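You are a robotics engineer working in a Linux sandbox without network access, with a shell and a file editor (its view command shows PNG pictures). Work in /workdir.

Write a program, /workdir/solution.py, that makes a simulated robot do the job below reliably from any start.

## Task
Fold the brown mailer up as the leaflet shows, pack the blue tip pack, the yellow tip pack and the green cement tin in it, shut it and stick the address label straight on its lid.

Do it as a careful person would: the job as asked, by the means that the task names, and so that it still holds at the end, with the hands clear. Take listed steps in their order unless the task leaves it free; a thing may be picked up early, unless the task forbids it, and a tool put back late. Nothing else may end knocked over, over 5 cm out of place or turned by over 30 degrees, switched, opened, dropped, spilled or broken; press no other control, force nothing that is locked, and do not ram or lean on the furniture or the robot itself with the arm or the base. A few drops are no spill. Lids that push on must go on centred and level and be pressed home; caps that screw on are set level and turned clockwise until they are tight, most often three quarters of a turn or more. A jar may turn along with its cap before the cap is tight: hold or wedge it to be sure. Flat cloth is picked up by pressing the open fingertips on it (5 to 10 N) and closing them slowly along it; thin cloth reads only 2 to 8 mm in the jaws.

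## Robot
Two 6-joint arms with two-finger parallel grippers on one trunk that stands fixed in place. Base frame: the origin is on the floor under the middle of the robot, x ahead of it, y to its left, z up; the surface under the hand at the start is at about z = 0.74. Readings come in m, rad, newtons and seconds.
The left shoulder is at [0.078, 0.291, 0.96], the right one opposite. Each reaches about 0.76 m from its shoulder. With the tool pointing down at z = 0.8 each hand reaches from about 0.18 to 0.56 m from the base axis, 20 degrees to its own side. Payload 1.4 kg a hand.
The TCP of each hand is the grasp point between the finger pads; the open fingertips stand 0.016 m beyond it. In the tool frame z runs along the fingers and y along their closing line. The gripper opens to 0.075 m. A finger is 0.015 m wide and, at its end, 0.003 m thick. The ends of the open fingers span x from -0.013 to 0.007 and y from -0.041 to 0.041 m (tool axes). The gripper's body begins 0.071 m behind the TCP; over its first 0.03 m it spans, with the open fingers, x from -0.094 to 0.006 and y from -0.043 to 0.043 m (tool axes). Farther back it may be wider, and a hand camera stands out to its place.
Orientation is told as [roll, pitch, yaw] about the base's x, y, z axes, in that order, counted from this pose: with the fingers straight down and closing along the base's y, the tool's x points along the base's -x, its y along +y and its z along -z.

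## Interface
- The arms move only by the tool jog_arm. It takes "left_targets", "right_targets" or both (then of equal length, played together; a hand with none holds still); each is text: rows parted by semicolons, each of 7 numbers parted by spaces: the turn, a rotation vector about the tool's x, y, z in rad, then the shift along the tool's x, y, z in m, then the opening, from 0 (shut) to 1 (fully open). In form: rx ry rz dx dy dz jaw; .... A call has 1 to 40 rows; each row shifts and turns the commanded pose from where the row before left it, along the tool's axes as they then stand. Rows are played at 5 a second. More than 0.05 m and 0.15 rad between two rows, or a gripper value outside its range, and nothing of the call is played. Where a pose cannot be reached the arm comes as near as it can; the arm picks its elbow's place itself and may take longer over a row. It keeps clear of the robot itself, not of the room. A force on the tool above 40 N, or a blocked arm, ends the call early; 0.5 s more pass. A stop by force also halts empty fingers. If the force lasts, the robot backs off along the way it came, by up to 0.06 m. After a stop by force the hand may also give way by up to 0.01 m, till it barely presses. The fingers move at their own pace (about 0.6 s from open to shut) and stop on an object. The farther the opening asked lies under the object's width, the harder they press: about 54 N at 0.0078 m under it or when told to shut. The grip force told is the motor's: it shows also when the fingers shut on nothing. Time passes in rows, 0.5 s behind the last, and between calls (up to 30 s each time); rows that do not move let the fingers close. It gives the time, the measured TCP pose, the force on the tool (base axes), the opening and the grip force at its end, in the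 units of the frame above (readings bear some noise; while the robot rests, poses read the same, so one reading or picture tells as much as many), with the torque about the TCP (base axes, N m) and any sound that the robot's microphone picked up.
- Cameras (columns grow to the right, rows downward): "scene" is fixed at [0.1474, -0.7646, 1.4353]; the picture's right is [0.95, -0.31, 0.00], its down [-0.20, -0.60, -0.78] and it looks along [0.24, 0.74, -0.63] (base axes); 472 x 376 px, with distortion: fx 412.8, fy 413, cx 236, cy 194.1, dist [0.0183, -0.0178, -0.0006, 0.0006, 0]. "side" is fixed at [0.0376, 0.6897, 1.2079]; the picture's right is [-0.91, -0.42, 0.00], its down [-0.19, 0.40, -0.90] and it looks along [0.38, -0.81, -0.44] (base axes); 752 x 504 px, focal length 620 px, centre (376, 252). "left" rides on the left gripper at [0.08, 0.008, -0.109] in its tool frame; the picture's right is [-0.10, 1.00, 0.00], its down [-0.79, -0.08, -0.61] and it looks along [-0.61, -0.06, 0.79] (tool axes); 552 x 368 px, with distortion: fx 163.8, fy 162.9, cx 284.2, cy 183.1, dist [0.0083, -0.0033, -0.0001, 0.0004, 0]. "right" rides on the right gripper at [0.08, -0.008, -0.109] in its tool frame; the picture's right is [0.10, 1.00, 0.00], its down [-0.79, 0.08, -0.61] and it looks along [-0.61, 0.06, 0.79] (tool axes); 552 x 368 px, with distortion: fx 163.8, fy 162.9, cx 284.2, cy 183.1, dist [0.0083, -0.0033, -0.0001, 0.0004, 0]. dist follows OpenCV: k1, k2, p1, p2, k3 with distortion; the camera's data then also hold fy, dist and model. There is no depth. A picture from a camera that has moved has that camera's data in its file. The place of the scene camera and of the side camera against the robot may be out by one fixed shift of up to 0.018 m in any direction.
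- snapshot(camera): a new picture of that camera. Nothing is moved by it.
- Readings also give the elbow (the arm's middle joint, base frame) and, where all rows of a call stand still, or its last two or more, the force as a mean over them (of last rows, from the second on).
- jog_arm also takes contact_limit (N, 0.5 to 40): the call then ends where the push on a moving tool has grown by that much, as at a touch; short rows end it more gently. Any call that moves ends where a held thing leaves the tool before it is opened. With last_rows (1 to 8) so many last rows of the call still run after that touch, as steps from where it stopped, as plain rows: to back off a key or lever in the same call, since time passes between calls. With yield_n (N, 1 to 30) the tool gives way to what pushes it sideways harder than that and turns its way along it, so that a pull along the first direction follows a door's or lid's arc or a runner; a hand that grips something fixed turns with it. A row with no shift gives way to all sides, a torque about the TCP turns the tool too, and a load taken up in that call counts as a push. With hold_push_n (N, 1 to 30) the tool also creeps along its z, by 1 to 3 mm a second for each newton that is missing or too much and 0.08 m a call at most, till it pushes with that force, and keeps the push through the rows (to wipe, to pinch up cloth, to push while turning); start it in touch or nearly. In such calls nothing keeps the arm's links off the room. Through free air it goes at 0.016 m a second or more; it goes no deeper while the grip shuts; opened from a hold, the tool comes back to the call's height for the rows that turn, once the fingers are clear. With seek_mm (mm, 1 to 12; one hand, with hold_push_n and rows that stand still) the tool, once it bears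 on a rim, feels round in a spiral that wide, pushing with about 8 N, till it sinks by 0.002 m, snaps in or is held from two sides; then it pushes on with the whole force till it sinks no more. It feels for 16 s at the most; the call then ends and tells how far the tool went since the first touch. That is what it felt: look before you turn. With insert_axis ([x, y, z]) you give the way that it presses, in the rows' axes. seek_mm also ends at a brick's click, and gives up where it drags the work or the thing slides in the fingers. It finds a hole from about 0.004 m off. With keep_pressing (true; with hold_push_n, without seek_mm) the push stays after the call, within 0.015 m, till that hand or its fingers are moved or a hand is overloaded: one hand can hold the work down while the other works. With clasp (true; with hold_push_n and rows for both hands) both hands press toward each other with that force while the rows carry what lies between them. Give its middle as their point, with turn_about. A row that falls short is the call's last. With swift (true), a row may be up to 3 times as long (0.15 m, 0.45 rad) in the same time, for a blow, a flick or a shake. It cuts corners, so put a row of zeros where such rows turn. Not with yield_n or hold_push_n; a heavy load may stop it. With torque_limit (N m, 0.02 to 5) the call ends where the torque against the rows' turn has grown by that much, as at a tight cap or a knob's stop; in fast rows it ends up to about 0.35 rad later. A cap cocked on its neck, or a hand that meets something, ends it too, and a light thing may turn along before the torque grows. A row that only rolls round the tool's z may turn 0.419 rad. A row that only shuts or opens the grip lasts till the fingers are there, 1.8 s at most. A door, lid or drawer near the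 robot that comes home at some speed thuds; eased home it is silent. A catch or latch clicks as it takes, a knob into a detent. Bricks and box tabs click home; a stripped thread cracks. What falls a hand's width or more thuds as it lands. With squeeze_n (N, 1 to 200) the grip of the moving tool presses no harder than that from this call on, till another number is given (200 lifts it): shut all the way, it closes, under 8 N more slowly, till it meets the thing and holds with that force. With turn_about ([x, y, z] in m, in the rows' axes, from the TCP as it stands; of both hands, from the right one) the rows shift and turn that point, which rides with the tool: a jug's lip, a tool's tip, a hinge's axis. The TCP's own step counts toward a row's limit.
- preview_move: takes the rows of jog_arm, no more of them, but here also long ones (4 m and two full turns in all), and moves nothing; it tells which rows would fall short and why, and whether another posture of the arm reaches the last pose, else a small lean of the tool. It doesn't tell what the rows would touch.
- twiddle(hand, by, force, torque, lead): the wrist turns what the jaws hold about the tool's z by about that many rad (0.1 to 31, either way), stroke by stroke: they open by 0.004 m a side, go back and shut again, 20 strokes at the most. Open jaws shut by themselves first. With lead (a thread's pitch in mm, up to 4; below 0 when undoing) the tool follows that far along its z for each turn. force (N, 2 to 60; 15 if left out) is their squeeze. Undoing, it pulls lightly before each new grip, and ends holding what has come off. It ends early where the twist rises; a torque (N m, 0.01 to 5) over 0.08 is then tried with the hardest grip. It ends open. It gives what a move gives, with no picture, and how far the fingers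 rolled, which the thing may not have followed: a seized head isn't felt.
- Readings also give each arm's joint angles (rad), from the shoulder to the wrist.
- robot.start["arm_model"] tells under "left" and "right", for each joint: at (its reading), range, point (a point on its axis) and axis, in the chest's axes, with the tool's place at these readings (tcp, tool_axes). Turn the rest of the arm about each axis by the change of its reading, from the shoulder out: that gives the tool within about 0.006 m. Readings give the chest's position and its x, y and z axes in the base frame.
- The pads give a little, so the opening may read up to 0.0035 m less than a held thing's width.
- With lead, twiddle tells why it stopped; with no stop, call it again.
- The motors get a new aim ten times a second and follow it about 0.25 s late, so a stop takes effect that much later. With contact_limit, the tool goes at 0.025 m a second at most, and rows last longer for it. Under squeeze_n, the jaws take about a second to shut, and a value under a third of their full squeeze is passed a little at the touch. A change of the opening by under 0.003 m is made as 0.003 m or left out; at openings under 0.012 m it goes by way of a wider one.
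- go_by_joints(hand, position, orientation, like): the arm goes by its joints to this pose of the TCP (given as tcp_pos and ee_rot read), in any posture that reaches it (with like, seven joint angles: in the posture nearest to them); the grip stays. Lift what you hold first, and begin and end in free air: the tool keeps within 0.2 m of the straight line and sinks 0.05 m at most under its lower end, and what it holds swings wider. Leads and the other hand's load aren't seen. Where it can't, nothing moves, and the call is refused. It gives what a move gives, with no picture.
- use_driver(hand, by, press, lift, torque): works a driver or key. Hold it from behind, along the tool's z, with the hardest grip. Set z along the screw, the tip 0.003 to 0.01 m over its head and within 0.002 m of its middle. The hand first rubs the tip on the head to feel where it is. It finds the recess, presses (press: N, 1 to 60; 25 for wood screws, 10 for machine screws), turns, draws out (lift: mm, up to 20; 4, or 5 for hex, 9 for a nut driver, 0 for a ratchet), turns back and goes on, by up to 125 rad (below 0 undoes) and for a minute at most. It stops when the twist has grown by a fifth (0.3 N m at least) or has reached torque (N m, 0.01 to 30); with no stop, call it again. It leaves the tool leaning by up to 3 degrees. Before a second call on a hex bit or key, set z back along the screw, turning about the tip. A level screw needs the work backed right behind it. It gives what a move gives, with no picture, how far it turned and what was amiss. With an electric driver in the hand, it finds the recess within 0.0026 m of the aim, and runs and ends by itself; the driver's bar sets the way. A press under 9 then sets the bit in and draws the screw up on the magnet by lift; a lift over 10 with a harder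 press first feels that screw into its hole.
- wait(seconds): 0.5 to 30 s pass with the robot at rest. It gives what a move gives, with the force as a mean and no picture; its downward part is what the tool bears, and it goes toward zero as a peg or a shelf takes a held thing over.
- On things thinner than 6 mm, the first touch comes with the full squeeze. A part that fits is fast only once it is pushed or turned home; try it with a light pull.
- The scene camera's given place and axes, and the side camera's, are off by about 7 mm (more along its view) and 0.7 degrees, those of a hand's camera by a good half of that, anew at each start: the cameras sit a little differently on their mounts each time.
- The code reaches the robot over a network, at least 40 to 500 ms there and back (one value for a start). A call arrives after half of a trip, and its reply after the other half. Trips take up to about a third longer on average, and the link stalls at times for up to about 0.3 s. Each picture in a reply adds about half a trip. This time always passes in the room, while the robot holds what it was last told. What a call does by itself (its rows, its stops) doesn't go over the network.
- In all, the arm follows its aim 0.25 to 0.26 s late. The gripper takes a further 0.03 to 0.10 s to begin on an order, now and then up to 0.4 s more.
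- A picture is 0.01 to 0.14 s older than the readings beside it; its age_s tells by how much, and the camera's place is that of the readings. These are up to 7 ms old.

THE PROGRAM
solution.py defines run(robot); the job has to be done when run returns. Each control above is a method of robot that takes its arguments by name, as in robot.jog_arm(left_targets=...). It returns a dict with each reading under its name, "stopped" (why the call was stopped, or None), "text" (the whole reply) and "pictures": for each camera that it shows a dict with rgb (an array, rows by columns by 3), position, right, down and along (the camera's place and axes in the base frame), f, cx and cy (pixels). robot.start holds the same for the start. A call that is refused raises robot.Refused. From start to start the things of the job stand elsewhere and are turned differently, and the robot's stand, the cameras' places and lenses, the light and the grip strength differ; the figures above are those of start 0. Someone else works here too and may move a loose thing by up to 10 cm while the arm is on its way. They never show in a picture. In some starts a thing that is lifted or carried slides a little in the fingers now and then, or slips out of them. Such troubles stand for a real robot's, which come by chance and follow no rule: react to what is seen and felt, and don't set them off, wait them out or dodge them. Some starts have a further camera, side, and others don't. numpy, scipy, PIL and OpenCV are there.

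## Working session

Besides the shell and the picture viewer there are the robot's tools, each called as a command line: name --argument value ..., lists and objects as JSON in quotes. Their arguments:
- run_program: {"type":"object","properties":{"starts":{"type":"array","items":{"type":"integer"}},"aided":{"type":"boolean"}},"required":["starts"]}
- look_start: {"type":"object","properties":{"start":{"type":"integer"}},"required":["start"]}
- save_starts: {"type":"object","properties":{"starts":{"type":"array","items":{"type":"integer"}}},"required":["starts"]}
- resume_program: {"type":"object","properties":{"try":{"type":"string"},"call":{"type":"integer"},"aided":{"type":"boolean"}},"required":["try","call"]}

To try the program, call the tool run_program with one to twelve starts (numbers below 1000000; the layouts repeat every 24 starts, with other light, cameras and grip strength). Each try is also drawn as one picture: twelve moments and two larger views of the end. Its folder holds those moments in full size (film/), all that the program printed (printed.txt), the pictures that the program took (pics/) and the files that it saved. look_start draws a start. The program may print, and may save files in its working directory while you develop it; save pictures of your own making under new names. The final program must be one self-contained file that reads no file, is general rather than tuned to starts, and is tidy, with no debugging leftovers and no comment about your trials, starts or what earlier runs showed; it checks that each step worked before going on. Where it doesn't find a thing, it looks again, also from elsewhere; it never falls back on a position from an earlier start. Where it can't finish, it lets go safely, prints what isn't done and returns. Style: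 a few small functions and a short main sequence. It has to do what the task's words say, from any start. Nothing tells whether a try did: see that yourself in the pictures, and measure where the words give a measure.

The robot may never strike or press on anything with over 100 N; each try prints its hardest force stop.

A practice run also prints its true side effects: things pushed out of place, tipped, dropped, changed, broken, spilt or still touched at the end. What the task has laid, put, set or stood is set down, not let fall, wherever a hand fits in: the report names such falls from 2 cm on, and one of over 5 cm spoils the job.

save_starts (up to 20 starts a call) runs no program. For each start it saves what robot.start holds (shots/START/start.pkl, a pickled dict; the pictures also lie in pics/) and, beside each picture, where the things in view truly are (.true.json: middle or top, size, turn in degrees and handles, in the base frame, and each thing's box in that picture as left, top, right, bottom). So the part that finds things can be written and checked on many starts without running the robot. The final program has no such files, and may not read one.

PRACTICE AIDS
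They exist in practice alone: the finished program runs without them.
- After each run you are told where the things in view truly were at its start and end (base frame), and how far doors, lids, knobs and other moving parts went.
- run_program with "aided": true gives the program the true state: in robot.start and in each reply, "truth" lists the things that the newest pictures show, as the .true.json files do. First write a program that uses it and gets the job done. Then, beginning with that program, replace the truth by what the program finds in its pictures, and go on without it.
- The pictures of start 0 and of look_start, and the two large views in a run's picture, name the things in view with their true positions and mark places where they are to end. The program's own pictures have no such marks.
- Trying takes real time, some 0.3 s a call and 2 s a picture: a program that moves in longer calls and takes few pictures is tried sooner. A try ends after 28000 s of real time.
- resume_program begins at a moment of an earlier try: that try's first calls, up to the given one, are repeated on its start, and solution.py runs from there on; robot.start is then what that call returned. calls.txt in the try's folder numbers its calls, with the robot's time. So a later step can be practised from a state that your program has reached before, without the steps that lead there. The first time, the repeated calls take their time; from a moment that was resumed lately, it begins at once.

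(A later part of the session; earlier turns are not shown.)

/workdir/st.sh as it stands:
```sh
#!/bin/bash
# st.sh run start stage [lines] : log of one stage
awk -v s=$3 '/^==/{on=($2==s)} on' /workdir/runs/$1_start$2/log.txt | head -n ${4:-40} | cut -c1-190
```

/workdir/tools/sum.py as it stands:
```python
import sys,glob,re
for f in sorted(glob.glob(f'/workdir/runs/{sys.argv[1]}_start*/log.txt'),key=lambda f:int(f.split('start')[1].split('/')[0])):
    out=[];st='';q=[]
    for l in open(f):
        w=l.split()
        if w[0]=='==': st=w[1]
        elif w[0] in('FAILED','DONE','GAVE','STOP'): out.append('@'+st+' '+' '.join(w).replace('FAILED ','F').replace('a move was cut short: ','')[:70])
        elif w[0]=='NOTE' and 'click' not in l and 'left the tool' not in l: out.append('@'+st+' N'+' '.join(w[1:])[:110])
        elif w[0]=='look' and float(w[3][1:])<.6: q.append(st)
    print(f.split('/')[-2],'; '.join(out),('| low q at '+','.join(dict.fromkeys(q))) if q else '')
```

run_program --starts '[24,25,26,27,31,33,36,40]' --aided true

```text
start 24: the program ran to its end; ended at 628 s after 422 calls; force stops 0; side effects: none; picture: runs/101_start24/film.png
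truly, at the start (base frame, m): brown mailer middle [0.39, -0.083, 0.741], turned -34.0 degrees; blue tip pack middle [0.248, 0.186, 0.749], turned -69.0 degrees; brown mailer inside top [0.392, -0.08, 0.743], turned -34.0 degrees; yellow tip pack middle [0.379, 0.224, 0.749], turned 100.0 degrees; green cement tin middle [0.645, 0.208, 0.748], turned 44.0 degrees; address label middle [0.302, -0.386, 0.815], turned -101.0 degrees; brown mailer left lid wing middle [0.398, 0.133, 0.741], turned to 0.0 degrees (shut 90.0, open 0.0); brown mailer left back ear middle [0.342, 0.06, 0.741], turned to 0.0 degrees (shut 90.0, open 0.0); brown mailer left front ear middle [0.239, -0.092, 0.741], turned to -0.0 degrees (shut 90.0, open 0.0); brown mailer left outer wall middle [0.278, -0.008, 0.741], turned to -0.0 degrees (shut 90.0, open 0.0); brown mailer left wall top middle [0.245, 0.014, 0.741], turned to 0.0 degrees (shut 90.0, open 0.0); brown mailer front wall middle [0.338, -0.16, 0.741], turned to 0.0 degrees (shut 90.0, open 0.0); brown mailer lid middle [0.493, 0.07, 0.741], turned to -0.0 degrees (shut 90.0, open 0.0); brown mailer left inner wall middle [0.213, 0.036, 0.741], turned to 0.0 degrees (shut 90.0, open 0.0); brown mailer tuck flap middle [0.542, 0.143, 0.741], turned to -0.0 degrees (shut 90.0, open 0.0); brown mailer back wall middle [0.442, -0.006, 0.741], turned to -0.0 degrees (shut 90.0, open 0.0)
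truly, at the end (base frame, m): brown mailer middle [0.395, -0.017, 0.742], turned -90.0 degrees; blue tip pack middle [0.218, 0.182, 0.749], turned -79.0 degrees; brown mailer inside top [0.399, -0.017, 0.743], turned -90.0 degrees; yellow tip pack middle [0.262, 0.222, 0.749], turned 101.0 degrees; green cement tin middle [0.645, 0.208, 0.748], turned 44.0 degrees; address label middle [0.302, -0.386, 0.815], turned -101.0 degrees; brown mailer left back ear middle [0.486, 0.078, 0.767], turned to 90.8 degrees (shut 90.0, open 0.0); brown mailer left outer wall middle [0.394, 0.111, 0.763], turned to 35.8 degrees (shut 90.0, open 0.0); brown mailer left wall top middle [0.394, 0.144, 0.786], turned to 1.4 degrees (shut 90.0, open 0.0); brown mailer left lid wing middle [0.578, 0.098, 0.742], turned to 0.1 degrees (shut 90.0, open 0.0); brown mailer left inner wall middle [0.394, 0.161, 0.821], turned to 28.5 degrees (shut 90.0, open 0.0); brown mailer back wall middle [0.488, -0.016, 0.742], turned to -0.0 degrees (shut 90.0, open 0.0); brown mailer left front ear middle [0.349, 0.082, 0.783], turned to 81.0 degrees (shut 90.0, open 0.0); brown mailer lid middle [0.579, -0.016, 0.742], turned to 0.0 degrees (shut 90.0, open 0.0); brown mailer front wall middle [0.326, -0.017, 0.776], turned to 70.5 degrees (shut 90.0, open 0.0); brown mailer right back ear middle [0.487, -0.111, 0.767], turned to 90.1 degrees (shut 90.0, open 0.0)
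truly, parts that move: brown mailer left lid wing turns from 90 (shut) to 0 (open) degrees: 0 at the start, 0 to 0.1 on the way, 0.1 at the end; brown mailer left back ear turns from 90 (shut) to 0 (open) degrees: 0 at the start, 0 to 172 on the way, 90.8 at the end; brown mailer left front ear turns from 90 (shut) to 0 (open) degrees: -0 at the start, -6.8 to 156.4 on the way, 81 at the end; brown mailer left outer wall turns from 90 (shut) to 0 (open) degrees: -0 at the start, -0 to 82.4 on the way, 35.8 at the end; brown mailer left wall top turns from 90 (shut) to 0 (open) degrees: 0 at the start, -1.8 to 13.8 on the way, 1.4 at the end; brown mailer front wall turns from 90 (shut) to 0 (open) degrees: 0 at the start, 0 to 138.7 on the way, 70.5 at the end; brown mailer lid turns from 90 (shut) to 0 (open) degrees: -0 at the start, -0 to 0.1 on the way, 0 at the end; brown mailer left inner wall turns from 90 (shut) to 0 (open) degrees: 0 at the start, 0 to 71.4 on the way, 28.5 at the end
Trying again, as the left hand missed its grip.
FAILED at stage 12 the left hand missed its grip

start 25: the program ran to its end; ended at 1142 s after 709 calls; force stops 1, the hardest at 44 N; side effects: parcel label is still touched; picture: runs/101_start25/film.png
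truly, at the start (base frame, m): brown mailer middle [0.319, -0.118, 0.741], turned -102.0 degrees; blue tip pack middle [0.465, 0.061, 0.749], turned -6.0 degrees; brown mailer inside top [0.323, -0.119, 0.743], turned -102.0 degrees; yellow tip pack middle [0.243, 0.206, 0.749], turned -55.0 degrees; green cement tin middle [0.582, 0.113, 0.748], turned 31.0 degrees; address label middle [0.361, -0.481, 0.815], turned -68.0 degrees; brown mailer right back ear middle [0.384, -0.255, 0.741], turned to 0.0 degrees (shut 90.0, open 0.0); brown mailer right outer wall middle [0.291, -0.25, 0.741], turned to -0.0 degrees (shut 90.0, open 0.0); brown mailer back wall middle [0.41, -0.137, 0.741], turned to -0.0 degrees (shut 90.0, open 0.0); brown mailer right wall top middle [0.283, -0.289, 0.741], turned to 0.0 degrees (shut 90.0, open 0.0); brown mailer right front ear middle [0.205, -0.217, 0.741], turned to -0.0 degrees (shut 90.0, open 0.0); brown mailer right inner wall middle [0.275, -0.328, 0.741], turned to 0.0 degrees (shut 90.0, open 0.0); brown mailer right lid wing middle [0.476, -0.268, 0.741], turned to 0.0 degrees (shut 90.0, open 0.0); brown mailer front wall middle [0.228, -0.099, 0.741], turned to -0.0 degrees (shut 90.0, open 0.0); brown mailer lid middle [0.5, -0.156, 0.741], turned to -0.0 degrees (shut 90.0, open 0.0); brown mailer left back ear middle [0.433, -0.019, 0.741], turned to 0.0 degrees (shut 90.0, open 0.0)
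truly, at the end (base frame, m): address label middle [0.47, -0.052, 0.845], turned -56.0 degrees; brown mailer right wall top middle [0.474, -0.064, 0.815], turned to 89.6 degrees (shut 90.0, open 0.0); brown mailer lid middle [0.408, 0.004, 0.817], turned to 86.3 degrees (shut 90.0, open 0.0); brown mailer tuck flap middle [0.369, -0.034, 0.787], turned to 93.2 degrees (shut 90.0, open 0.0); brown mailer right inner wall middle [0.471, -0.062, 0.779], turned to 89.8 degrees (shut 90.0, open 0.0); brown mailer right outer wall middle [0.476, -0.067, 0.778], turned to 89.6 degrees (shut 90.0, open 0.0); brown mailer front wall middle [0.367, -0.036, 0.778], turned to 89.3 degrees (shut 90.0, open 0.0); brown mailer back wall middle [0.448, 0.043, 0.778], turned to 91.0 degrees (shut 90.0, open 0.0); brown mailer left wall top middle [0.341, 0.072, 0.815], turned to 88.9 degrees (shut 90.0, open 0.0); brown mailer left lid wing middle [0.346, 0.066, 0.79], turned to 89.8 degrees (shut 90.0, open 0.0); brown mailer left outer wall middle [0.339, 0.074, 0.778], turned to 89.6 degrees (shut 90.0, open 0.0); mailer leaflet middle [0.819, -0.175, 0.873], turned -88.0 degrees; label feeder middle [0.385, -0.471, 0.777], turned -68.0 degrees
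truly, parts that move: brown mailer right back ear turns from 90 (shut) to 0 (open) degrees: 0 at the start, 0 to 171.3 on the way, 89.5 at the end; brown mailer right outer wall turns from 90 (shut) to 0 (open) degrees: -0 at the start, -0 to 90.4 on the way, 89.6 at the end; brown mailer back wall turns from 90 (shut) to 0 (open) degrees: -0 at the start, -0.1 to 91.1 on the way, 91 at the end; brown mailer right wall top turns from 90 (shut) to 0 (open) degrees: 0 at the start, -1.2 to 91 on the way, 89.6 at the end; brown mailer right front ear turns from 90 (shut) to 0 (open) degrees: -0 at the start, -8.5 to 156.2 on the way, 89.5 at the end; brown mailer right inner wall turns from 90 (shut) to 0 (open) degrees: 0 at the start, 0 to 136.4 on the way, 89.8 at the end; brown mailer right lid wing turns from 90 (shut) to 0 (open) degrees: 0 at the start, 0 to 166.8 on the way, 89.1 at the end; brown mailer front wall turns from 90 (shut) to 0 (open) degrees: -0 at the start, -0 to 139 on the way, 89.3 at the end
Trying again, as the left hand missed its grip.
Trying again, as there is no room to grip the yellow tip pack.
Trying again, as a move was cut short: stopped in row 5 (right hand): the force on the tool passed its limit at 44 N (the readings are from after the stop); the commanded pose is now the measured one.
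FAILED at stage 20 the mailer has moved

start 26: the program ran to its end; ended at 693 s after 375 calls; force stops 0; side effects: none; picture: runs/101_start26/film.png
truly, at the start (base frame, m): brown mailer middle [0.364, -0.092, 0.741], turned -98.0 degrees; blue tip pack middle [0.382, 0.241, 0.749], turned 2.0 degrees; brown mailer inside top [0.368, -0.093, 0.743], turned -98.0 degrees; yellow tip pack middle [0.493, 0.205, 0.749], turned 78.0 degrees; green cement tin middle [0.645, 0.051, 0.748], turned 116.0 degrees; address label middle [0.513, -0.36, 0.815], turned -84.0 degrees; brown mailer right front ear middle [0.256, -0.198, 0.741], turned to -0.0 degrees (shut 90.0, open 0.0); brown mailer right outer wall middle [0.344, -0.226, 0.741], turned to -0.0 degrees (shut 90.0, open 0.0); brown mailer front wall middle [0.272, -0.079, 0.741], turned to -0.0 degrees (shut 90.0, open 0.0); brown mailer right wall top middle [0.338, -0.265, 0.741], turned to 0.0 degrees (shut 90.0, open 0.0); brown mailer right inner wall middle [0.332, -0.304, 0.741], turned to 0.0 degrees (shut 90.0, open 0.0); brown mailer right back ear middle [0.437, -0.225, 0.741], turned to 0.0 degrees (shut 90.0, open 0.0); brown mailer back wall middle [0.456, -0.106, 0.741], turned to -0.0 degrees (shut 90.0, open 0.0); brown mailer left front ear middle [0.291, 0.04, 0.741], turned to -0.0 degrees (shut 90.0, open 0.0); brown mailer left outer wall middle [0.384, 0.041, 0.741], turned to -0.0 degrees (shut 90.0, open 0.0); brown mailer right lid wing middle [0.529, -0.232, 0.741], turned to 0.0 degrees (shut 90.0, open 0.0)
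truly, at the end (base frame, m): brown mailer middle [0.413, -0.02, 0.742], turned -90.0 degrees; blue tip pack middle [0.292, 0.256, 0.749], turned 2.0 degrees; brown mailer inside top [0.417, -0.02, 0.743], turned -90.0 degrees; yellow tip pack middle [0.493, 0.205, 0.749], turned 78.0 degrees; green cement tin middle [0.675, 0.127, 0.749], turned 117.0 degrees; address label middle [0.513, -0.36, 0.815], turned -84.0 degrees; brown mailer left back ear middle [0.504, 0.075, 0.767], turned to 92.1 degrees (shut 90.0, open 0.0); brown mailer left outer wall middle [0.412, 0.105, 0.766], turned to 42.6 degrees (shut 90.0, open 0.0); brown mailer left lid wing middle [0.596, 0.095, 0.742], turned to 0.2 degrees (shut 90.0, open 0.0); brown mailer left wall top middle [0.412, 0.135, 0.793], turned to 3.3 degrees (shut 90.0, open 0.0); brown mailer back wall middle [0.506, -0.019, 0.742], turned to -0.0 degrees (shut 90.0, open 0.0); brown mailer left inner wall middle [0.412, 0.154, 0.828], turned to 16.0 degrees (shut 90.0, open 0.0); brown mailer left front ear middle [0.369, 0.078, 0.783], turned to 82.1 degrees (shut 90.0, open 0.0); brown mailer lid middle [0.597, -0.019, 0.742], turned to 0.1 degrees (shut 90.0, open 0.0); brown mailer front wall middle [0.345, -0.02, 0.776], turned to 72.4 degrees (shut 90.0, open 0.0); brown mailer right back ear middle [0.505, -0.114, 0.767], turned to 90.6 degrees (shut 90.0, open 0.0)
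truly, parts that move: brown mailer right front ear turns from 90 (shut) to 0 (open) degrees: -0 at the start, -7.2 to 157 on the way, 82.8 at the end; brown mailer right outer wall turns from 90 (shut) to 0 (open) degrees: -0 at the start, -0 to 88.1 on the way, 40 at the end; brown mailer front wall turns from 90 (shut) to 0 (open) degrees: -0 at the start, -0 to 138.4 on the way, 72.4 at the end; brown mailer right wall top turns from 90 (shut) to 0 (open) degrees: 0 at the start, -3.6 to 12.2 on the way, -0.5 at the end; brown mailer right inner wall turns from 90 (shut) to 0 (open) degrees: 0 at the start, 0 to 71.6 on the way, 23.4 at the end; brown mailer right back ear turns from 90 (shut) to 0 (open) degrees: 0 at the start, 0 to 172 on the way, 90.6 at the end; brown mailer back wall turns from 90 (shut) to 0 (open) degrees: -0 at the start, -0.1 to -0 on the way, -0 at the end; brown mailer left front ear turns from 90 (shut) to 0 (open) degrees: -0 at the start, -6.2 to 156.8 on the way, 82.1 at the end
Trying again, as a move was cut short: stopped in row 2 (left hand): the arm was blocked (hand on something outside); the commanded pose is now the measured one.
Trying again, as the left hand missed its grip.
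FAILED at stage 12 the left hand missed its grip

start 27: the program ran to its end; ended at 578 s after 325 calls; force stops 0; side effects: parcel left back ear is still touched; picture: runs/101_start27/film.png
truly, at the start (base frame, m): brown mailer middle [0.407, -0.13, 0.741], turned -81.0 degrees; blue tip pack middle [0.632, 0.129, 0.749], turned 15.0 degrees; brown mailer inside top [0.411, -0.129, 0.743], turned -81.0 degrees; yellow tip pack middle [0.52, 0.126, 0.749], turned -113.0 degrees; green cement tin middle [0.325, 0.174, 0.748], turned 109.0 degrees; address label middle [0.447, -0.474, 0.815], turned -85.0 degrees; brown mailer front wall middle [0.315, -0.145, 0.741], turned to -0.0 degrees (shut 90.0, open 0.0); brown mailer right front ear middle [0.336, -0.263, 0.741], turned to -0.0 degrees (shut 90.0, open 0.0); brown mailer left front ear middle [0.297, -0.026, 0.741], turned to -0.0 degrees (shut 90.0, open 0.0); brown mailer right outer wall middle [0.428, -0.263, 0.741], turned to -0.0 degrees (shut 90.0, open 0.0); brown mailer right wall top middle [0.435, -0.302, 0.741], turned to 0.0 degrees (shut 90.0, open 0.0); brown mailer left outer wall middle [0.385, 0.004, 0.741], turned to -0.0 degrees (shut 90.0, open 0.0); brown mailer back wall middle [0.499, -0.115, 0.741], turned to -0.0 degrees (shut 90.0, open 0.0); brown mailer right inner wall middle [0.441, -0.341, 0.741], turned to 0.0 degrees (shut 90.0, open 0.0); brown mailer right back ear middle [0.516, -0.234, 0.741], turned to 0.0 degrees (shut 90.0, open 0.0); brown mailer left wall top middle [0.378, 0.043, 0.741], turned to 0.0 degrees (shut 90.0, open 0.0)
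truly, at the end (base frame, m): brown mailer middle [0.402, -0.084, 0.742], turned -90.0 degrees; blue tip pack middle [0.632, 0.129, 0.749], turned 15.0 degrees; brown mailer inside top [0.406, -0.084, 0.743], turned -90.0 degrees; yellow tip pack middle [0.52, 0.126, 0.749], turned -113.0 degrees; green cement tin middle [0.325, 0.174, 0.748], turned 109.0 degrees; address label middle [0.447, -0.474, 0.815], turned -85.0 degrees; brown mailer left back ear middle [0.494, 0.009, 0.767], turned to 93.7 degrees (shut 90.0, open 0.0); brown mailer left outer wall middle [0.403, 0.044, 0.763], turned to 35.6 degrees (shut 90.0, open 0.0); brown mailer left wall top middle [0.403, 0.077, 0.786], turned to -0.7 degrees (shut 90.0, open 0.0); brown mailer left lid wing middle [0.586, 0.03, 0.742], turned to 0.3 degrees (shut 90.0, open 0.0); brown mailer back wall middle [0.496, -0.084, 0.742], turned to -0.0 degrees (shut 90.0, open 0.0); brown mailer left inner wall middle [0.403, 0.097, 0.819], turned to 25.0 degrees (shut 90.0, open 0.0); brown mailer left front ear middle [0.359, 0.015, 0.783], turned to 81.8 degrees (shut 90.0, open 0.0); brown mailer lid middle [0.587, -0.084, 0.742], turned to 0.0 degrees (shut 90.0, open 0.0); brown mailer front wall middle [0.335, -0.084, 0.776], turned to 71.7 degrees (shut 90.0, open 0.0); brown mailer right back ear middle [0.494, -0.179, 0.767], turned to 90.5 degrees (shut 90.0, open 0.0)
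truly, parts that move: brown mailer front wall turns from 90 (shut) to 0 (open) degrees: -0 at the start, -0 to 139.2 on the way, 71.7 at the end; brown mailer right front ear turns from 90 (shut) to 0 (open) degrees: -0 at the start, -8.7 to 156.7 on the way, 82.1 at the end; brown mailer left front ear turns from 90 (shut) to 0 (open) degrees: -0 at the start, -7.4 to 157.1 on the way, 81.8 at the end; brown mailer right outer wall turns from 90 (shut) to 0 (open) degrees: -0 at the start, -0 to 90 on the way, 39.3 at the end; brown mailer right wall top turns from 90 (shut) to 0 (open) degrees: 0 at the start, -0.7 to 16.3 on the way, 2.4 at the end; brown mailer left outer wall turns from 90 (shut) to 0 (open) degrees: -0 at the start, -0 to 85.6 on the way, 35.6 at the end; brown mailer back wall turns from 90 (shut) to 0 (open) degrees: -0 at the start, -0 to -0 on the way, -0 at the end; brown mailer right inner wall turns from 90 (shut) to 0 (open) degrees: 0 at the start, 0 to 66.1 on the way, 16.9 at the end
Trying again, as the left hand missed its grip.
FAILED at stage 12 the left hand missed its grip

start 31: the program ran to its end; ended at 545 s after 357 calls; force stops 0; side effects: none; picture: runs/101_start31/film.png
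truly, at the start (base frame, m): brown mailer middle [0.448, -0.046, 0.741], turned -83.0 degrees; blue tip pack middle [0.739, 0.276, 0.749], turned 151.0 degrees; brown mailer inside top [0.452, -0.046, 0.743], turned -83.0 degrees; yellow tip pack middle [0.545, 0.288, 0.749], turned -36.0 degrees; green cement tin middle [0.619, 0.181, 0.748], turned 79.0 degrees; address label middle [0.617, -0.38, 0.815], turned -65.0 degrees; brown mailer right front ear middle [0.373, -0.177, 0.741], turned to -0.0 degrees (shut 90.0, open 0.0); brown mailer front wall middle [0.356, -0.058, 0.741], turned to -0.0 degrees (shut 90.0, open 0.0); brown mailer right outer wall middle [0.466, -0.18, 0.741], turned to -0.0 degrees (shut 90.0, open 0.0); brown mailer right wall top middle [0.471, -0.22, 0.741], turned to 0.0 degrees (shut 90.0, open 0.0); brown mailer left front ear middle [0.342, 0.061, 0.741], turned to -0.0 degrees (shut 90.0, open 0.0); brown mailer right inner wall middle [0.476, -0.259, 0.741], turned to 0.0 degrees (shut 90.0, open 0.0); brown mailer right back ear middle [0.555, -0.154, 0.741], turned to 0.0 degrees (shut 90.0, open 0.0); brown mailer left outer wall middle [0.431, 0.087, 0.741], turned to -0.0 degrees (shut 90.0, open 0.0); brown mailer back wall middle [0.54, -0.034, 0.741], turned to -0.0 degrees (shut 90.0, open 0.0); brown mailer left wall top middle [0.425, 0.127, 0.741], turned to 0.0 degrees (shut 90.0, open 0.0)
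truly, at the end (base frame, m): brown mailer middle [0.409, 0.0, 0.742], turned -90.0 degrees; blue tip pack middle [0.739, 0.276, 0.749], turned 151.0 degrees; brown mailer inside top [0.413, 0.001, 0.743], turned -90.0 degrees; yellow tip pack middle [0.545, 0.288, 0.749], turned -36.0 degrees; green cement tin middle [0.626, 0.225, 0.748], turned 73.0 degrees; address label middle [0.617, -0.38, 0.815], turned -65.0 degrees; brown mailer left back ear middle [0.5, 0.095, 0.767], turned to 91.6 degrees (shut 90.0, open 0.0); brown mailer left outer wall middle [0.408, 0.128, 0.764], turned to 37.3 degrees (shut 90.0, open 0.0); brown mailer left wall top middle [0.408, 0.16, 0.788], turned to 1.3 degrees (shut 90.0, open 0.0); brown mailer left lid wing middle [0.592, 0.115, 0.742], turned to 0.2 degrees (shut 90.0, open 0.0); brown mailer back wall middle [0.502, 0.001, 0.742], turned to -0.0 degrees (shut 90.0, open 0.0); brown mailer left inner wall middle [0.408, 0.18, 0.821], turned to 21.1 degrees (shut 90.0, open 0.0); brown mailer left front ear middle [0.364, 0.099, 0.783], turned to 80.9 degrees (shut 90.0, open 0.0); brown mailer lid middle [0.593, 0.001, 0.742], turned to 0.0 degrees (shut 90.0, open 0.0); brown mailer front wall middle [0.34, 0.0, 0.776], turned to 71.1 degrees (shut 90.0, open 0.0); brown mailer right back ear middle [0.501, -0.094, 0.767], turned to 89.4 degrees (shut 90.0, open 0.0)
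truly, parts that move: brown mailer right front ear turns from 90 (shut) to 0 (open) degrees: -0 at the start, -8.5 to 157.1 on the way, 81.5 at the end; brown mailer front wall turns from 90 (shut) to 0 (open) degrees: -0 at the start, -0 to 139.1 on the way, 71.1 at the end; brown mailer right outer wall turns from 90 (shut) to 0 (open) degrees: -0 at the start, -0 to 85.9 on the way, 35.7 at the end; brown mailer right wall top turns from 90 (shut) to 0 (open) degrees: 0 at the start, -1.3 to 15.2 on the way, 1.9 at the end; brown mailer left front ear turns from 90 (shut) to 0 (open) degrees: -0 at the start, -7.3 to 156.1 on the way, 80.9 at the end; brown mailer right inner wall turns from 90 (shut) to 0 (open) degrees: 0 at the start, 0 to 63 on the way, 22.3 at the end; brown mailer right back ear turns from 90 (shut) to 0 (open) degrees: 0 at the start, 0 to 172 on the way, 89.4 at the end; brown mailer left outer wall turns from 90 (shut) to 0 (open) degrees: -0 at the start, -0 to 88.2 on the way, 37.3 at the end
Trying again, as the mailer is not to be made out.
FAILED at stage 12 the left hand missed its grip

start 33: the program ran to its end; ended at 280 s after 193 calls; force stops 4, the hardest at 40 N; side effects: parcel right side is still touched; picture: runs/101_start33/film.png
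truly, at the start (base frame, m): brown mailer middle [0.45, -0.139, 0.741], turned -83.0 degrees; blue tip pack middle [0.392, 0.171, 0.749], turned 68.0 degrees; brown mailer inside top [0.454, -0.138, 0.743], turned -83.0 degrees; yellow tip pack middle [0.672, 0.168, 0.749], turned 11.0 degrees; green cement tin middle [0.545, 0.125, 0.748], turned -38.0 degrees; address label middle [0.582, -0.43, 0.815], turned -115.0 degrees; brown mailer front wall middle [0.358, -0.151, 0.741], turned to -0.0 degrees (shut 90.0, open 0.0); brown mailer right front ear middle [0.374, -0.27, 0.741], turned to -0.0 degrees (shut 90.0, open 0.0); brown mailer left front ear middle [0.343, -0.031, 0.741], turned to -0.0 degrees (shut 90.0, open 0.0); brown mailer right outer wall middle [0.467, -0.273, 0.741], turned to -0.0 degrees (shut 90.0, open 0.0); brown mailer left outer wall middle [0.432, -0.005, 0.741], turned to -0.0 degrees (shut 90.0, open 0.0); brown mailer right wall top middle [0.472, -0.312, 0.741], turned to 0.0 degrees (shut 90.0, open 0.0); brown mailer left wall top middle [0.427, 0.035, 0.741], turned to 0.0 degrees (shut 90.0, open 0.0); brown mailer back wall middle [0.542, -0.127, 0.741], turned to -0.0 degrees (shut 90.0, open 0.0); brown mailer right inner wall middle [0.477, -0.351, 0.741], turned to 0.0 degrees (shut 90.0, open 0.0); brown mailer left inner wall middle [0.422, 0.073, 0.741], turned to 0.0 degrees (shut 90.0, open 0.0)
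truly, at the end (base frame, m): brown mailer middle [0.462, -0.124, 0.742], turned -86.0 degrees; blue tip pack middle [0.392, 0.171, 0.749], turned 68.0 degrees; brown mailer inside top [0.466, -0.124, 0.743], turned -86.0 degrees; yellow tip pack middle [0.672, 0.168, 0.749], turned 11.0 degrees; green cement tin middle [0.545, 0.125, 0.748], turned -38.0 degrees; address label middle [0.582, -0.43, 0.815], turned -115.0 degrees; brown mailer right outer wall middle [0.472, -0.259, 0.741], turned to -0.0 degrees (shut 90.0, open 0.0); brown mailer right wall top middle [0.475, -0.299, 0.741], turned to 0.2 degrees (shut 90.0, open 0.0); brown mailer left front ear middle [0.386, -0.01, 0.775], turned to -1.1 degrees (shut 90.0, open 0.0); brown mailer right front ear middle [0.427, -0.226, 0.782], turned to 81.4 degrees (shut 90.0, open 0.0); brown mailer right inner wall middle [0.478, -0.338, 0.742], turned to -0.0 degrees (shut 90.0, open 0.0); brown mailer right back ear middle [0.563, -0.237, 0.742], turned to 0.0 degrees (shut 90.0, open 0.0); brown mailer left outer wall middle [0.452, 0.01, 0.742], turned to -0.0 degrees (shut 90.0, open 0.0); brown mailer left wall top middle [0.449, 0.05, 0.742], turned to 0.5 degrees (shut 90.0, open 0.0); brown mailer front wall middle [0.396, -0.129, 0.776], turned to 72.9 degrees (shut 90.0, open 0.0); brown mailer left inner wall middle [0.447, 0.089, 0.742], turned to -0.0 degrees (shut 90.0, open 0.0)
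truly, parts that move: brown mailer front wall turns from 90 (shut) to 0 (open) degrees: -0 at the start, -0 to 138.6 on the way, 72.9 at the end; brown mailer right front ear turns from 90 (shut) to 0 (open) degrees: -0 at the start, -8.3 to 156.5 on the way, 81.4 at the end; brown mailer left front ear turns from 90 (shut) to 0 (open) degrees: -0 at the start, -6.6 to -0 on the way, -1.1 at the end; brown mailer right outer wall turns from 90 (shut) to 0 (open) degrees: -0 at the start, -0 to -0 on the way, -0 at the end; brown mailer left outer wall turns from 90 (shut) to 0 (open) degrees: -0 at the start, -0 to 0.7 on the way, -0 at the end; brown mailer right wall top turns from 90 (shut) to 0 (open) degrees: 0 at the start, 0 to 0.2 on the way, 0.2 at the end; brown mailer left wall top turns from 90 (shut) to 0 (open) degrees: 0 at the start, 0 to 0.5 on the way, 0.5 at the end; brown mailer back wall turns from 90 (shut) to 0 (open) degrees: -0 at the start, -0 to -0 on the way, 0 at the end
Trying again, as a move was cut short: stopped in row 8 (left hand): the force on the tool passed its limit at 40 N (the readings are from after the stop); the commanded pose is now the measured one.
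Trying again, as a move was cut short: stopped in row 9 (left hand): the force on the tool passed its limit at 40 N (the readings are from after the stop); the commanded pose is now the measured one.
FAILED at stage 6 the left hand missed its grip

start 36: the program ran to its end; ended at 521 s after 318 calls; force stops 0; side effects: parcel left back ear is still touched; picture: runs/101_start36/film.png
truly, at the start (base frame, m): brown mailer middle [0.434, -0.084, 0.741], turned -81.0 degrees; blue tip pack middle [0.406, 0.234, 0.749], turned 107.0 degrees; brown mailer inside top [0.438, -0.083, 0.743], turned -81.0 degrees; yellow tip pack middle [0.589, 0.239, 0.749], turned 104.0 degrees; green cement tin middle [0.497, 0.234, 0.748], turned -135.0 degrees; address label middle [0.57, -0.384, 0.815], turned -115.0 degrees; brown mailer front wall middle [0.342, -0.098, 0.741], turned to -0.0 degrees (shut 90.0, open 0.0); brown mailer right front ear middle [0.362, -0.217, 0.741], turned to -0.0 degrees (shut 90.0, open 0.0); brown mailer right outer wall middle [0.455, -0.217, 0.741], turned to -0.0 degrees (shut 90.0, open 0.0); brown mailer left front ear middle [0.324, 0.021, 0.741], turned to -0.0 degrees (shut 90.0, open 0.0); brown mailer right wall top middle [0.461, -0.256, 0.741], turned to 0.0 degrees (shut 90.0, open 0.0); brown mailer right inner wall middle [0.467, -0.295, 0.741], turned to 0.0 degrees (shut 90.0, open 0.0); brown mailer left outer wall middle [0.412, 0.05, 0.741], turned to -0.0 degrees (shut 90.0, open 0.0); brown mailer back wall middle [0.526, -0.069, 0.741], turned to -0.0 degrees (shut 90.0, open 0.0); brown mailer right back ear middle [0.543, -0.188, 0.741], turned to 0.0 degrees (shut 90.0, open 0.0);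 brown mailer left wall top middle [0.406, 0.089, 0.741], turned to 0.0 degrees (shut 90.0, open 0.0)
truly, at the end (base frame, m): brown mailer middle [0.425, -0.031, 0.742], turned -92.0 degrees; blue tip pack middle [0.406, 0.234, 0.749], turned 107.0 degrees; brown mailer inside top [0.429, -0.031, 0.743], turned -92.0 degrees; yellow tip pack middle [0.589, 0.239, 0.749], turned 104.0 degrees; green cement tin middle [0.497, 0.234, 0.748], turned -135.0 degrees; address label middle [0.57, -0.384, 0.815], turned -115.0 degrees; brown mailer left back ear middle [0.519, 0.056, 0.766], turned to 101.3 degrees (shut 90.0, open 0.0); brown mailer left outer wall middle [0.428, 0.098, 0.761], turned to 32.6 degrees (shut 90.0, open 0.0); brown mailer left lid wing middle [0.612, 0.078, 0.742], turned to 0.8 degrees (shut 90.0, open 0.0); brown mailer back wall middle [0.518, -0.033, 0.742], turned to -0.0 degrees (shut 90.0, open 0.0); brown mailer left wall top middle [0.429, 0.132, 0.783], turned to 1.2 degrees (shut 90.0, open 0.0); brown mailer left inner wall middle [0.43, 0.152, 0.816], turned to 26.6 degrees (shut 90.0, open 0.0); brown mailer left front ear middle [0.383, 0.069, 0.783], turned to 81.4 degrees (shut 90.0, open 0.0); brown mailer lid middle [0.609, -0.036, 0.742], turned to 0.0 degrees (shut 90.0, open 0.0); brown mailer front wall middle [0.356, -0.029, 0.776], turned to 70.7 degrees (shut 90.0, open 0.0); brown mailer right back ear middle [0.514, -0.128, 0.767], turned to 90.3 degrees (shut 90.0, open 0.0)
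truly, parts that move: brown mailer front wall turns from 90 (shut) to 0 (open) degrees: -0 at the start, -0 to 138.6 on the way, 70.7 at the end; brown mailer right front ear turns from 90 (shut) to 0 (open) degrees: -0 at the start, -7.8 to 155.9 on the way, 81 at the end; brown mailer right outer wall turns from 90 (shut) to 0 (open) degrees: -0 at the start, -0 to 87.8 on the way, 37.5 at the end; brown mailer left front ear turns from 90 (shut) to 0 (open) degrees: -0 at the start, -6.4 to 157 on the way, 81.4 at the end; brown mailer right wall top turns from 90 (shut) to 0 (open) degrees: 0 at the start, -3.5 to 14.4 on the way, -0.6 at the end; brown mailer right inner wall turns from 90 (shut) to 0 (open) degrees: 0 at the start, 0 to 65.2 on the way, 21.9 at the end; brown mailer left outer wall turns from 90 (shut) to 0 (open) degrees: -0 at the start, -0 to 80.4 on the way, 32.6 at the end; brown mailer back wall turns from 90 (shut) to 0 (open) degrees: -0 at the start, -0 to -0 on the way, -0 at the end
Trying again, as the left hand missed its grip.
FAILED at stage 12 the left hand missed its grip

start 40: the program ran to its end; ended at 445 s after 278 calls; force stops 2, the hardest at 40 N; side effects: parcel is still touched; picture: runs/101_start40/film.png
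truly, at the start (base frame, m): brown mailer middle [0.345, 0.038, 0.741], turned -104.0 degrees; blue tip pack middle [0.487, 0.39, 0.749], turned 175.0 degrees; brown mailer inside top [0.349, 0.037, 0.743], turned -104.0 degrees; yellow tip pack middle [0.533, 0.248, 0.749], turned 47.0 degrees; green cement tin middle [0.645, 0.288, 0.748], turned 135.0 degrees; address label middle [0.391, -0.273, 0.815], turned -78.0 degrees; white dye bottle middle [0.335, -0.48, 0.782], turned -90.0 degrees; dauber brush middle [0.445, -0.48, 0.778], turned 90.0 degrees; brown mailer left inner wall middle [0.398, 0.245, 0.741], turned to 0.0 degrees (shut 90.0, open 0.0); brown polish tin middle [0.335, -0.57, 0.757], turned 90.0 degrees; brown mailer left wall top middle [0.388, 0.207, 0.741], turned to 0.0 degrees (shut 90.0, open 0.0); brown mailer left front ear middle [0.286, 0.177, 0.741], turned to -0.0 degrees (shut 90.0, open 0.0); label feeder middle [0.417, -0.268, 0.777], turned -78.0 degrees; brown mailer left outer wall middle [0.378, 0.169, 0.741], turned to -0.0 degrees (shut 90.0, open 0.0); black polish lid middle [0.445, -0.57, 0.747], turned 90.0 degrees; brown mailer left back ear middle [0.463, 0.132, 0.741], turned to 0.0 degrees (shut 90.0, open 0.0)
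truly, at the end (base frame, m): brown mailer middle [0.402, 0.088, 0.742], turned -89.0 degrees; blue tip pack middle [0.487, 0.39, 0.749], turned 175.0 degrees; brown mailer inside top [0.406, 0.088, 0.743], turned -89.0 degrees; yellow tip pack middle [0.548, 0.296, 0.749], turned 47.0 degrees; green cement tin middle [0.645, 0.288, 0.748], turned 135.0 degrees; address label middle [0.391, -0.273, 0.815], turned -78.0 degrees; brown mailer right inner wall middle [0.404, -0.124, 0.752], turned to 17.2 degrees (shut 90.0, open 0.0); brown mailer front wall middle [0.335, 0.088, 0.776], turned to 73.0 degrees (shut 90.0, open 0.0); brown mailer right wall top middle [0.404, -0.087, 0.742], turned to -1.0 degrees (shut 90.0, open 0.0); brown mailer back wall middle [0.495, 0.089, 0.742], turned to -0.0 degrees (shut 90.0, open 0.0); brown mailer left front ear middle [0.358, 0.186, 0.782], turned to 81.9 degrees (shut 90.0, open 0.0); brown mailer right front ear middle [0.36, -0.011, 0.782], turned to 81.2 degrees (shut 90.0, open 0.0); brown mailer right outer wall middle [0.403, -0.047, 0.742], turned to 0.1 degrees (shut 90.0, open 0.0); label feeder middle [0.417, -0.268, 0.777], turned -78.0 degrees; brown mailer left outer wall middle [0.4, 0.223, 0.742], turned to -0.0 degrees (shut 90.0, open 0.0); brown mailer left back ear middle [0.492, 0.183, 0.767], turned to 91.9 degrees (shut 90.0, open 0.0)
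truly, parts that move: brown mailer left inner wall turns from 90 (shut) to 0 (open) degrees: 0 at the start, 0 to 0 on the way, -0 at the end; brown mailer left wall top turns from 90 (shut) to 0 (open) degrees: 0 at the start, 0 to 0.2 on the way, 0.2 at the end; brown mailer left front ear turns from 90 (shut) to 0 (open) degrees: -0 at the start, -6.2 to 157 on the way, 81.9 at the end; brown mailer left outer wall turns from 90 (shut) to 0 (open) degrees: -0 at the start, -0 to 0.8 on the way, -0 at the end; brown mailer left back ear turns from 90 (shut) to 0 (open) degrees: 0 at the start, 0 to 172 on the way, 91.9 at the end; brown mailer right inner wall turns from 90 (shut) to 0 (open) degrees: 0 at the start, 0 to 45 on the way, 17.2 at the end; brown mailer right wall top turns from 90 (shut) to 0 (open) degrees: 0 at the start, -1 to 12.1 on the way, -1 at the end; brown mailer back wall turns from 90 (shut) to 0 (open) degrees: -0 at the start, -0 to -0 on the way, -0 at the end
Trying again, as a move was cut short: stopped in row 7 (right hand): the force on the tool passed its limit at 40 N (the readings are from after the stop); the commanded pose is now the measured one.
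FAILED at stage 9 a move was cut short: stopped in row 7 (right hand): the force on the tool passed its limit at 40 N (the readings are from after the stop); the commanded pose is now the measured one
```

```bash
cd /workdir; python3 tools/sum.py 101 | cut -c1-420; for s in 24 31; do ./st.sh 101 $s 12 9 | cut -c1-140; done; ./st.sh 101 25 12 12 | cut -c1-140
```

```text
101_start24 @12 F396 the left hand missed its grip; @12 F422 the left hand missed its grip; @12 GAVE UP 
101_start25 @12 F342 the left hand missed its grip; @15 F488 there is no room to grip the yellow tip pack; @20 N681 stopped in row 5 (right hand): the force on the tool passed its limit at 44 N (the readings are from after; @20 F681 stopped in row 5 (right hand): the force on the tool passed its l; @20 F709 the mailer has moved; @20 GAVE UP 
101_start26 @8 N227 stopped in row 2 (left hand): the arm was blocked (hand on something outside); the commanded pose is now t; @8 F227 stopped in row 2 (left hand): the arm was blocked (hand on someth; @12 F352 the left hand missed its grip; @12 F375 the left hand missed its grip; @12 GAVE UP 
101_start27 @12 F302 the left hand missed its grip; @12 F325 the left hand missed its grip; @12 GAVE UP 
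101_start31 @12 F320 the mailer is not to be made out; @12 F357 the left hand missed its grip; @12 GAVE UP | low q at 12
101_start33 @4 N113 stopped in row 8 (left hand): the force on the tool passed its limit at 40 N (the readings are from after ; @4 F113 stopped in row 8 (left hand): the force on the tool passed its li; @4 N114 stopped in row 5 (left hand): the force on the tool passed its limit at 40 N (the readings are from after ; @6 N166 stopped in row 9 (left hand): the force on the tool passed its limit at 40 N (the readings ar
101_start36 @12 F295 the left hand missed its grip; @12 F318 the left hand missed its grip; @12 GAVE UP 
101_start40 @9 N251 stopped in row 7 (right hand): the force on the tool passed its limit at 40 N (the readings are from after; @9 F251 stopped in row 7 (right hand): the force on the tool passed its l; @9 N278 stopped in row 7 (right hand): the force on the tool passed its limit at 40 N (the readings are from after; @9 F278 stopped in row 7 (right hand): the force on the tool passed its l; @9 GAVE UP 
== 12 close_right call 388 t 597.0
  pair 10 0 0.22 [43 123 13 50] 0.46 [236 123 134 154] [340]
  look 394 lsS q0.89 n497 [395 -13] -89.2 err[-1 1] -0.0 li26(28) rbe94
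  pinch 395 l [-101 96 27] d[0 5 4] F[1 0 -2] w0.0 | [395 -12 741] -89 tilt0 lbe91 lo36 li28 lfe81 FR70 rbe90
  FAILED 396 the left hand missed its grip
  look 402 lrsS q0.72 n858 [397 -16] -90.0 err[1 1] 0.2 rbe91(90) ri21(21)
  look 406 lrsS q0.97 n852 [397 -17] -89.9 err[1 1] 0.3 
  found btp 0.34 [221 181] 101 err [2 1] 0.3
  found ytp 0.41 [266 221] 102 err [3 1] 0.8
== 12 close_right call 307 t 479.9
  pair 14 0 0.40 [46 135 10 65] 0.46 [237 123 137 257] [346]
  look 310 l q0.95 n138 [412 -13] -90.2 err[2 -1] -0.5 
  pinch 311 l [-85 92 47] d[16 1 24] F[-1 0 -4] w3.2 | [413 3 742] -90 tilt0 lbe118 lo37 lfe81 li21 rbe90 FR71
  NOTE 313 stopped in row 3 (left hand): the held thing left the tool; the commanded pose is now the measured one
  swung 314 l [-118 -8 16] d[-17 -28 -25] F[1 1 -2] w0.0 | [414 46 742] -92 tilt0 lo37 lbe92 lfe81 FR71 li21 rbe89
  pair 17 0 0.66 [42 102 8 157] 0.92 [51 137 -4 136] [103]
  look 320 rsS q0.18 n476 [412 -13] -90.2 err[1 -55] 1.5 BA45(-0) lbe81(92)
  FAILED 320 the mailer is not to be made out
== 12 close_right call 337 t 553.6
  pair 10 0 0.48 [44 123 16 50] 0.51 [236 123 135 193] [338]
  look 340 l q0.97 n130 [395 -14] -90.3 err[0 -1] -0.2 lo32(33)
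  pinch 341 l [-100 90 44] d[2 -1 21] F[1 1 -6] w6.7 | [401 2 742] -89 tilt0 lbe99 lo33 li24 lfe82 FR72 rbe91
  FAILED 342 the left hand missed its grip
  look 348 lrsS q0.93 n865 [396 -17] -89.2 err[0 0] -0.1 lbe89 ro38(38)
  look 352 lrsS q0.92 n865 [396 -17] -89.2 err[0 -1] -0.1 
  found btp 0.50 [506 193] 171 err [1 -1] -2.8
  found ytp 0.38 [237 204] 125 err [1 1] -0.3
  found gct 0.33 [607 188] 0 err [0 0] -30.9
  pair 10 0 0.49 [43 122 24 51] 0.51 [235 123 133 193] [333]
  look 363 l q0.98 n128 [396 -18] -89.4 err[0 -1] -0.4 lbe88(77)
```

```bash
cd /workdir && ./st.sh 101 25 12 60 | tail -n +13 | cut -c1-175; ./st.sh 101 25 15 14 | cut -c1-120;  ./st.sh 101 25 20 14 | cut -c1-120
```

```text
  pinch 364 l [-101 90 23] d[0 0 0] F[0 0 1] w1.9 | [403 -14 742] -89 tilt0 lbe74 lo33 li24 lfe82 FR72 rbe91
  swung 366 l [-101 18 41] d[0 -1 0] F[1 1 -7] w1.9 | [403 -14 741] -89 tilt0 lbe74 lo33 li24 lfe82 BA44 FR72 rbe91
  pair 17 0 0.63 [42 87 9 104] 0.88 [58 123 -5 76] [101]
  look 372 rsS q0.71 n397 [396 -17] -89.1 err[0 0] -0.0 BA44 lbe81(74)
  pinch 373 r [98 64 42] d[0 -1 0] F[0 0 0] w2.2 | [403 -14 741] -89 tilt0 lbe74 rbe83 lo33 ro38 li24 lfe82
  swung 376 r [97 19 36] d[-1 -1 -1] F[0 0 -6] w1.9 | [403 -14 742] -89 tilt0 rbe82 ro38 rfe82 lbe79 li24 ri19
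  look 379 ls q0.89 n193 [396 -17] -88.9 err[0 0] 0.2 BA86 rbe82(82)
  pair 1 0 0.95 [89 146 11 107] 0.63 [35 72 -11 229] [38]
  look 381 l q0.95 n177 [397 -17] -89.1 err[1 0] -0.0 
  on 382 l [-103 -32 73] d[-1 2 0] F[0 0 -4] w45.1 | [403 -14 741] -89 tilt0 rbe82 ro38 lfe81 rfe82 lbe79 lo33 li24
  both 384 l [-99 22 70] d[1 2 1] F[0 0 -12] w45.1 | [403 -14 741] -89 tilt0 rbe82 ro38 lbe79 rfe83 lfe82 lo32 li24
  look 389 rsS q0.91 n443 [396 -16] -89.2 err[0 0] -0.1 FR91
  pair 5 0 0.56 [41 58 3 120] 0.95 [88 164 -3 106] [38]
  look 391 r q0.82 n123 [398 -16] -89.6 err[2 0] -0.6 
  steady 392 l [-99 20 70] d[0 2 1] F[0 0 -12] w45.1 | [403 -14 742] -89 tilt0 ri21 lbe79 lfe82 lo32 li24 ro38
   step 74 r [166 -8 115] d[0 -1 -3] F[1 -1 1] w14.1 l [-99 20 70] d[0 2 1] F[0 0 -12] w45.1 | [403 -14 742] -89 tilt0 ri25 lbe79 lfe82 lo32 rt3 li24 ro50
   step 90 r [136 -8 126] d[3 -1 -1] F[-1 0 -1] w36.5 l [-99 20 70] d[0 2 1] F[0 0 -12] w45.1 | [403 -14 742] -89 tilt0 ri29 lbe79 lfe82 rt5 lo32 li24 ro62
   step 105 r [100 -7 129] d[-1 0 0] F[0 0 -1] w58.9 l [-99 20 70] d[0 2 1] F[0 0 -12] w45.1 | [403 -14 742] -89 tilt0 ri34 lbe79 rt6 lfe82 lo32 li24 ro76
   step 120 r [77 -6 125] d[0 1 0] F[0 0 -1] w74.9 l [-99 20 70] d[0 2 1] F[0 0 -12] w45.1 | [403 -14 742] -89 tilt0 ri40 rt8 lbe79 lfe82 lo32 li24 ro83
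   step 135 r [65 -6 119] d[-2 1 0] F[0 0 0] w74.9 l [-99 20 70] d[0 2 1] F[0 0 -12] w45.1 | [403 -14 741] -89 tilt0 ri45 rt9 lbe79 lfe82 lo32 ro87 rfe89
   step 150 r [55 -5 112] d[-2 2 3] F[1 0 0] w74.9 l [-99 21 71] d[1 2 1] F[0 0 -12] w45.1 | [403 -14 741] -89 tilt0 ri50 rt11 lbe79 lfe82 lo32 ro90 rfe90 li24
   step 165 r [49 -5 100] d[-2 2 3] F[0 0 0] w74.9 l [-99 21 71] d[1 2 1] F[0 0 -12] w45.1 | [403 -14 741] -89 tilt0 rt14 ri60 lbe79 lfe82 ro90 rfe90 lo32 rbe90
   step 180 r [46 -6 86] d[-1 1 2] F[0 1 -2] w71.0 l [-99 21 71] d[1 2 1] F[0 0 -12] w45.1 | [403 -14 741] -89 tilt0 rt16 ri74 ro90 lbe79 rfe90 lfe82 rbe90 lo32
   step 194 r [47 -5 69] d[0 2 -1] F[1 -1 0] w60.2 l [-99 21 71] d[1 2 1] F[0 0 -12] w45.1 | [403 -14 741] -89 tilt0 ri91 rt16 ro90 rfe90 lbe79 lfe82 rbe90 lo32
   step 208 r [49 -5 61] d[-1 2 3] F[0 0 -1] w53.8 l [-99 20 71] d[0 2 1] F[0 0 -12] w45.1 | [403 -14 741] -89 tilt0 ri102 rt15 ro90 rfe90 lbe79 rbe90 lfe82 lo32
   step 222 r [57 -5 49] d[0 2 1] F[1 -1 -1] w46.1 l [-99 20 71] d[0 2 1] F[0 0 -12] w45.1 | [403 -14 741] -89 tilt0 ri118 rt15 ro90 rfe90 lbe79 rbe90 lfe82 lo32
   step 236 r [66 -5 40] d[1 2 1] F[0 0 -1] w36.5 l [-99 20 71] d[0 2 1] F[0 0 -12] w45.1 | [403 -14 741] -89 tilt0 ri133 ro89 rfe89 rt13 rbe89 lbe79 lfe82 lo32
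   step 250 r [74 -5 38] d[0 2 5] F[0 1 -3] w26.6 l [-99 20 71] d[0 2 1] F[0 0 -12] w45.1 | [403 -14 741] -89 tilt0 ri136 ro90 rfe90 rt19 rbe90 lbe79 lfe82 lo32
  follow 250 r [74 -5 38] d[0 2 5] F[0 1 -3] w26.6 | [403 -14 741] -89 tilt0 ri136 ro90 rfe90 rt19 rbe90 lbe79 lfe82 lo32
  pinch 421 r [95 -6 36] d[8 1 3] F[-2 1 -3] w8.3 | [403 -13 742] -89 tilt0 ri123 ro90 rfe90 rt56 rbe90 lbe79 lfe82 lo32
  press 424 r [95 -39 66] d[0 -5 -11] F[2 -2 -28] w9.6 | [408 -12 741] -86 tilt0 ro90 ri109 rfe90 rbe90 rt71 lbe82 lfe82 lo30
  press 427 r [95 -40 65] d[0 -6 -12] F[2 -2 -28] w9.3 | [408 -12 741] -86 tilt0 ro90 ri104 rfe90 rbe90 rt76 lbe82 lfe82 lo30
  NOTE 429 heard: click, click
== 15 pack yellow tip pack call 477 t 768.0
  found ytp 0.44 [238 204] 125 err [2 1] 0.1
  pair 6 6 0.50 [45 13 46 51] 0.50 [45 13 46 51] [99]
  found ytp 0.48 [239 204] 125 err [3 0] 0.5
  found ytp 0.40 [237 204] 125 err [1 1] 0.3
  FAILED 488 there is no room to grip the yellow tip pack
  look 494 lrsS q0.97 n765 [399 -14] -88.4 err[1 0] -0.4 
  look 498 lrsS q0.97 n765 [399 -14] -88.4 err[1 0] -0.4 
  pair 53 0 0.69 [112 73 15 187] 0.51 [235 123 171 193] [113]
  inside yellow tip pack 52 [np.int64(0), np.int64(52), np.int64(228)]
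  found ytp 0.46 [241 199] 125 err [5 -4] 0.3
  pair 6 6 0.52 [45 13 46 51] 0.52 [45 13 46 51] [99]
  found ytp 0.48 [238 202] 125 err [2 -1] 0.1
  found ytp 0.46 [362 198] 147 err [2 0] -0.1
== 20 stick_label call 672 t 1096.8
  found al 0.84 [352 -486] -68 err [-2 -3] 0.6
  pair 6 6 0.90 [78 50 225 21] 0.90 [78 50 225 21] [99]
  lift -1 55
  found al 0.39 [351 -490] -68 err [-3 -6] -0.4
  NOTE 681 stopped in row 5 (right hand): the force on the tool passed its limit at 44 N (the readings are from after th
  FAILED 681 a move was cut short: stopped in row 5 (right hand): the force on the tool passed its limit at 44 N (the re
  look 687 lrsS q0.89 n557 [420 -25] -51.2  
  look 691 lrsS q0.88 n550 [420 -25] -51.1  
  found al 0.86 [353 -485] -68 err [-1 -1] 0.1
  pair 6 6 0.91 [78 51 224 22] 0.91 [78 51 224 22] [99]
  lift -1 55
  found al 0.72 [353 -485] -67 err [-1 -1] 1.0
  look 704 lsS q0.93 n365 [419 -26] -51.1  
```

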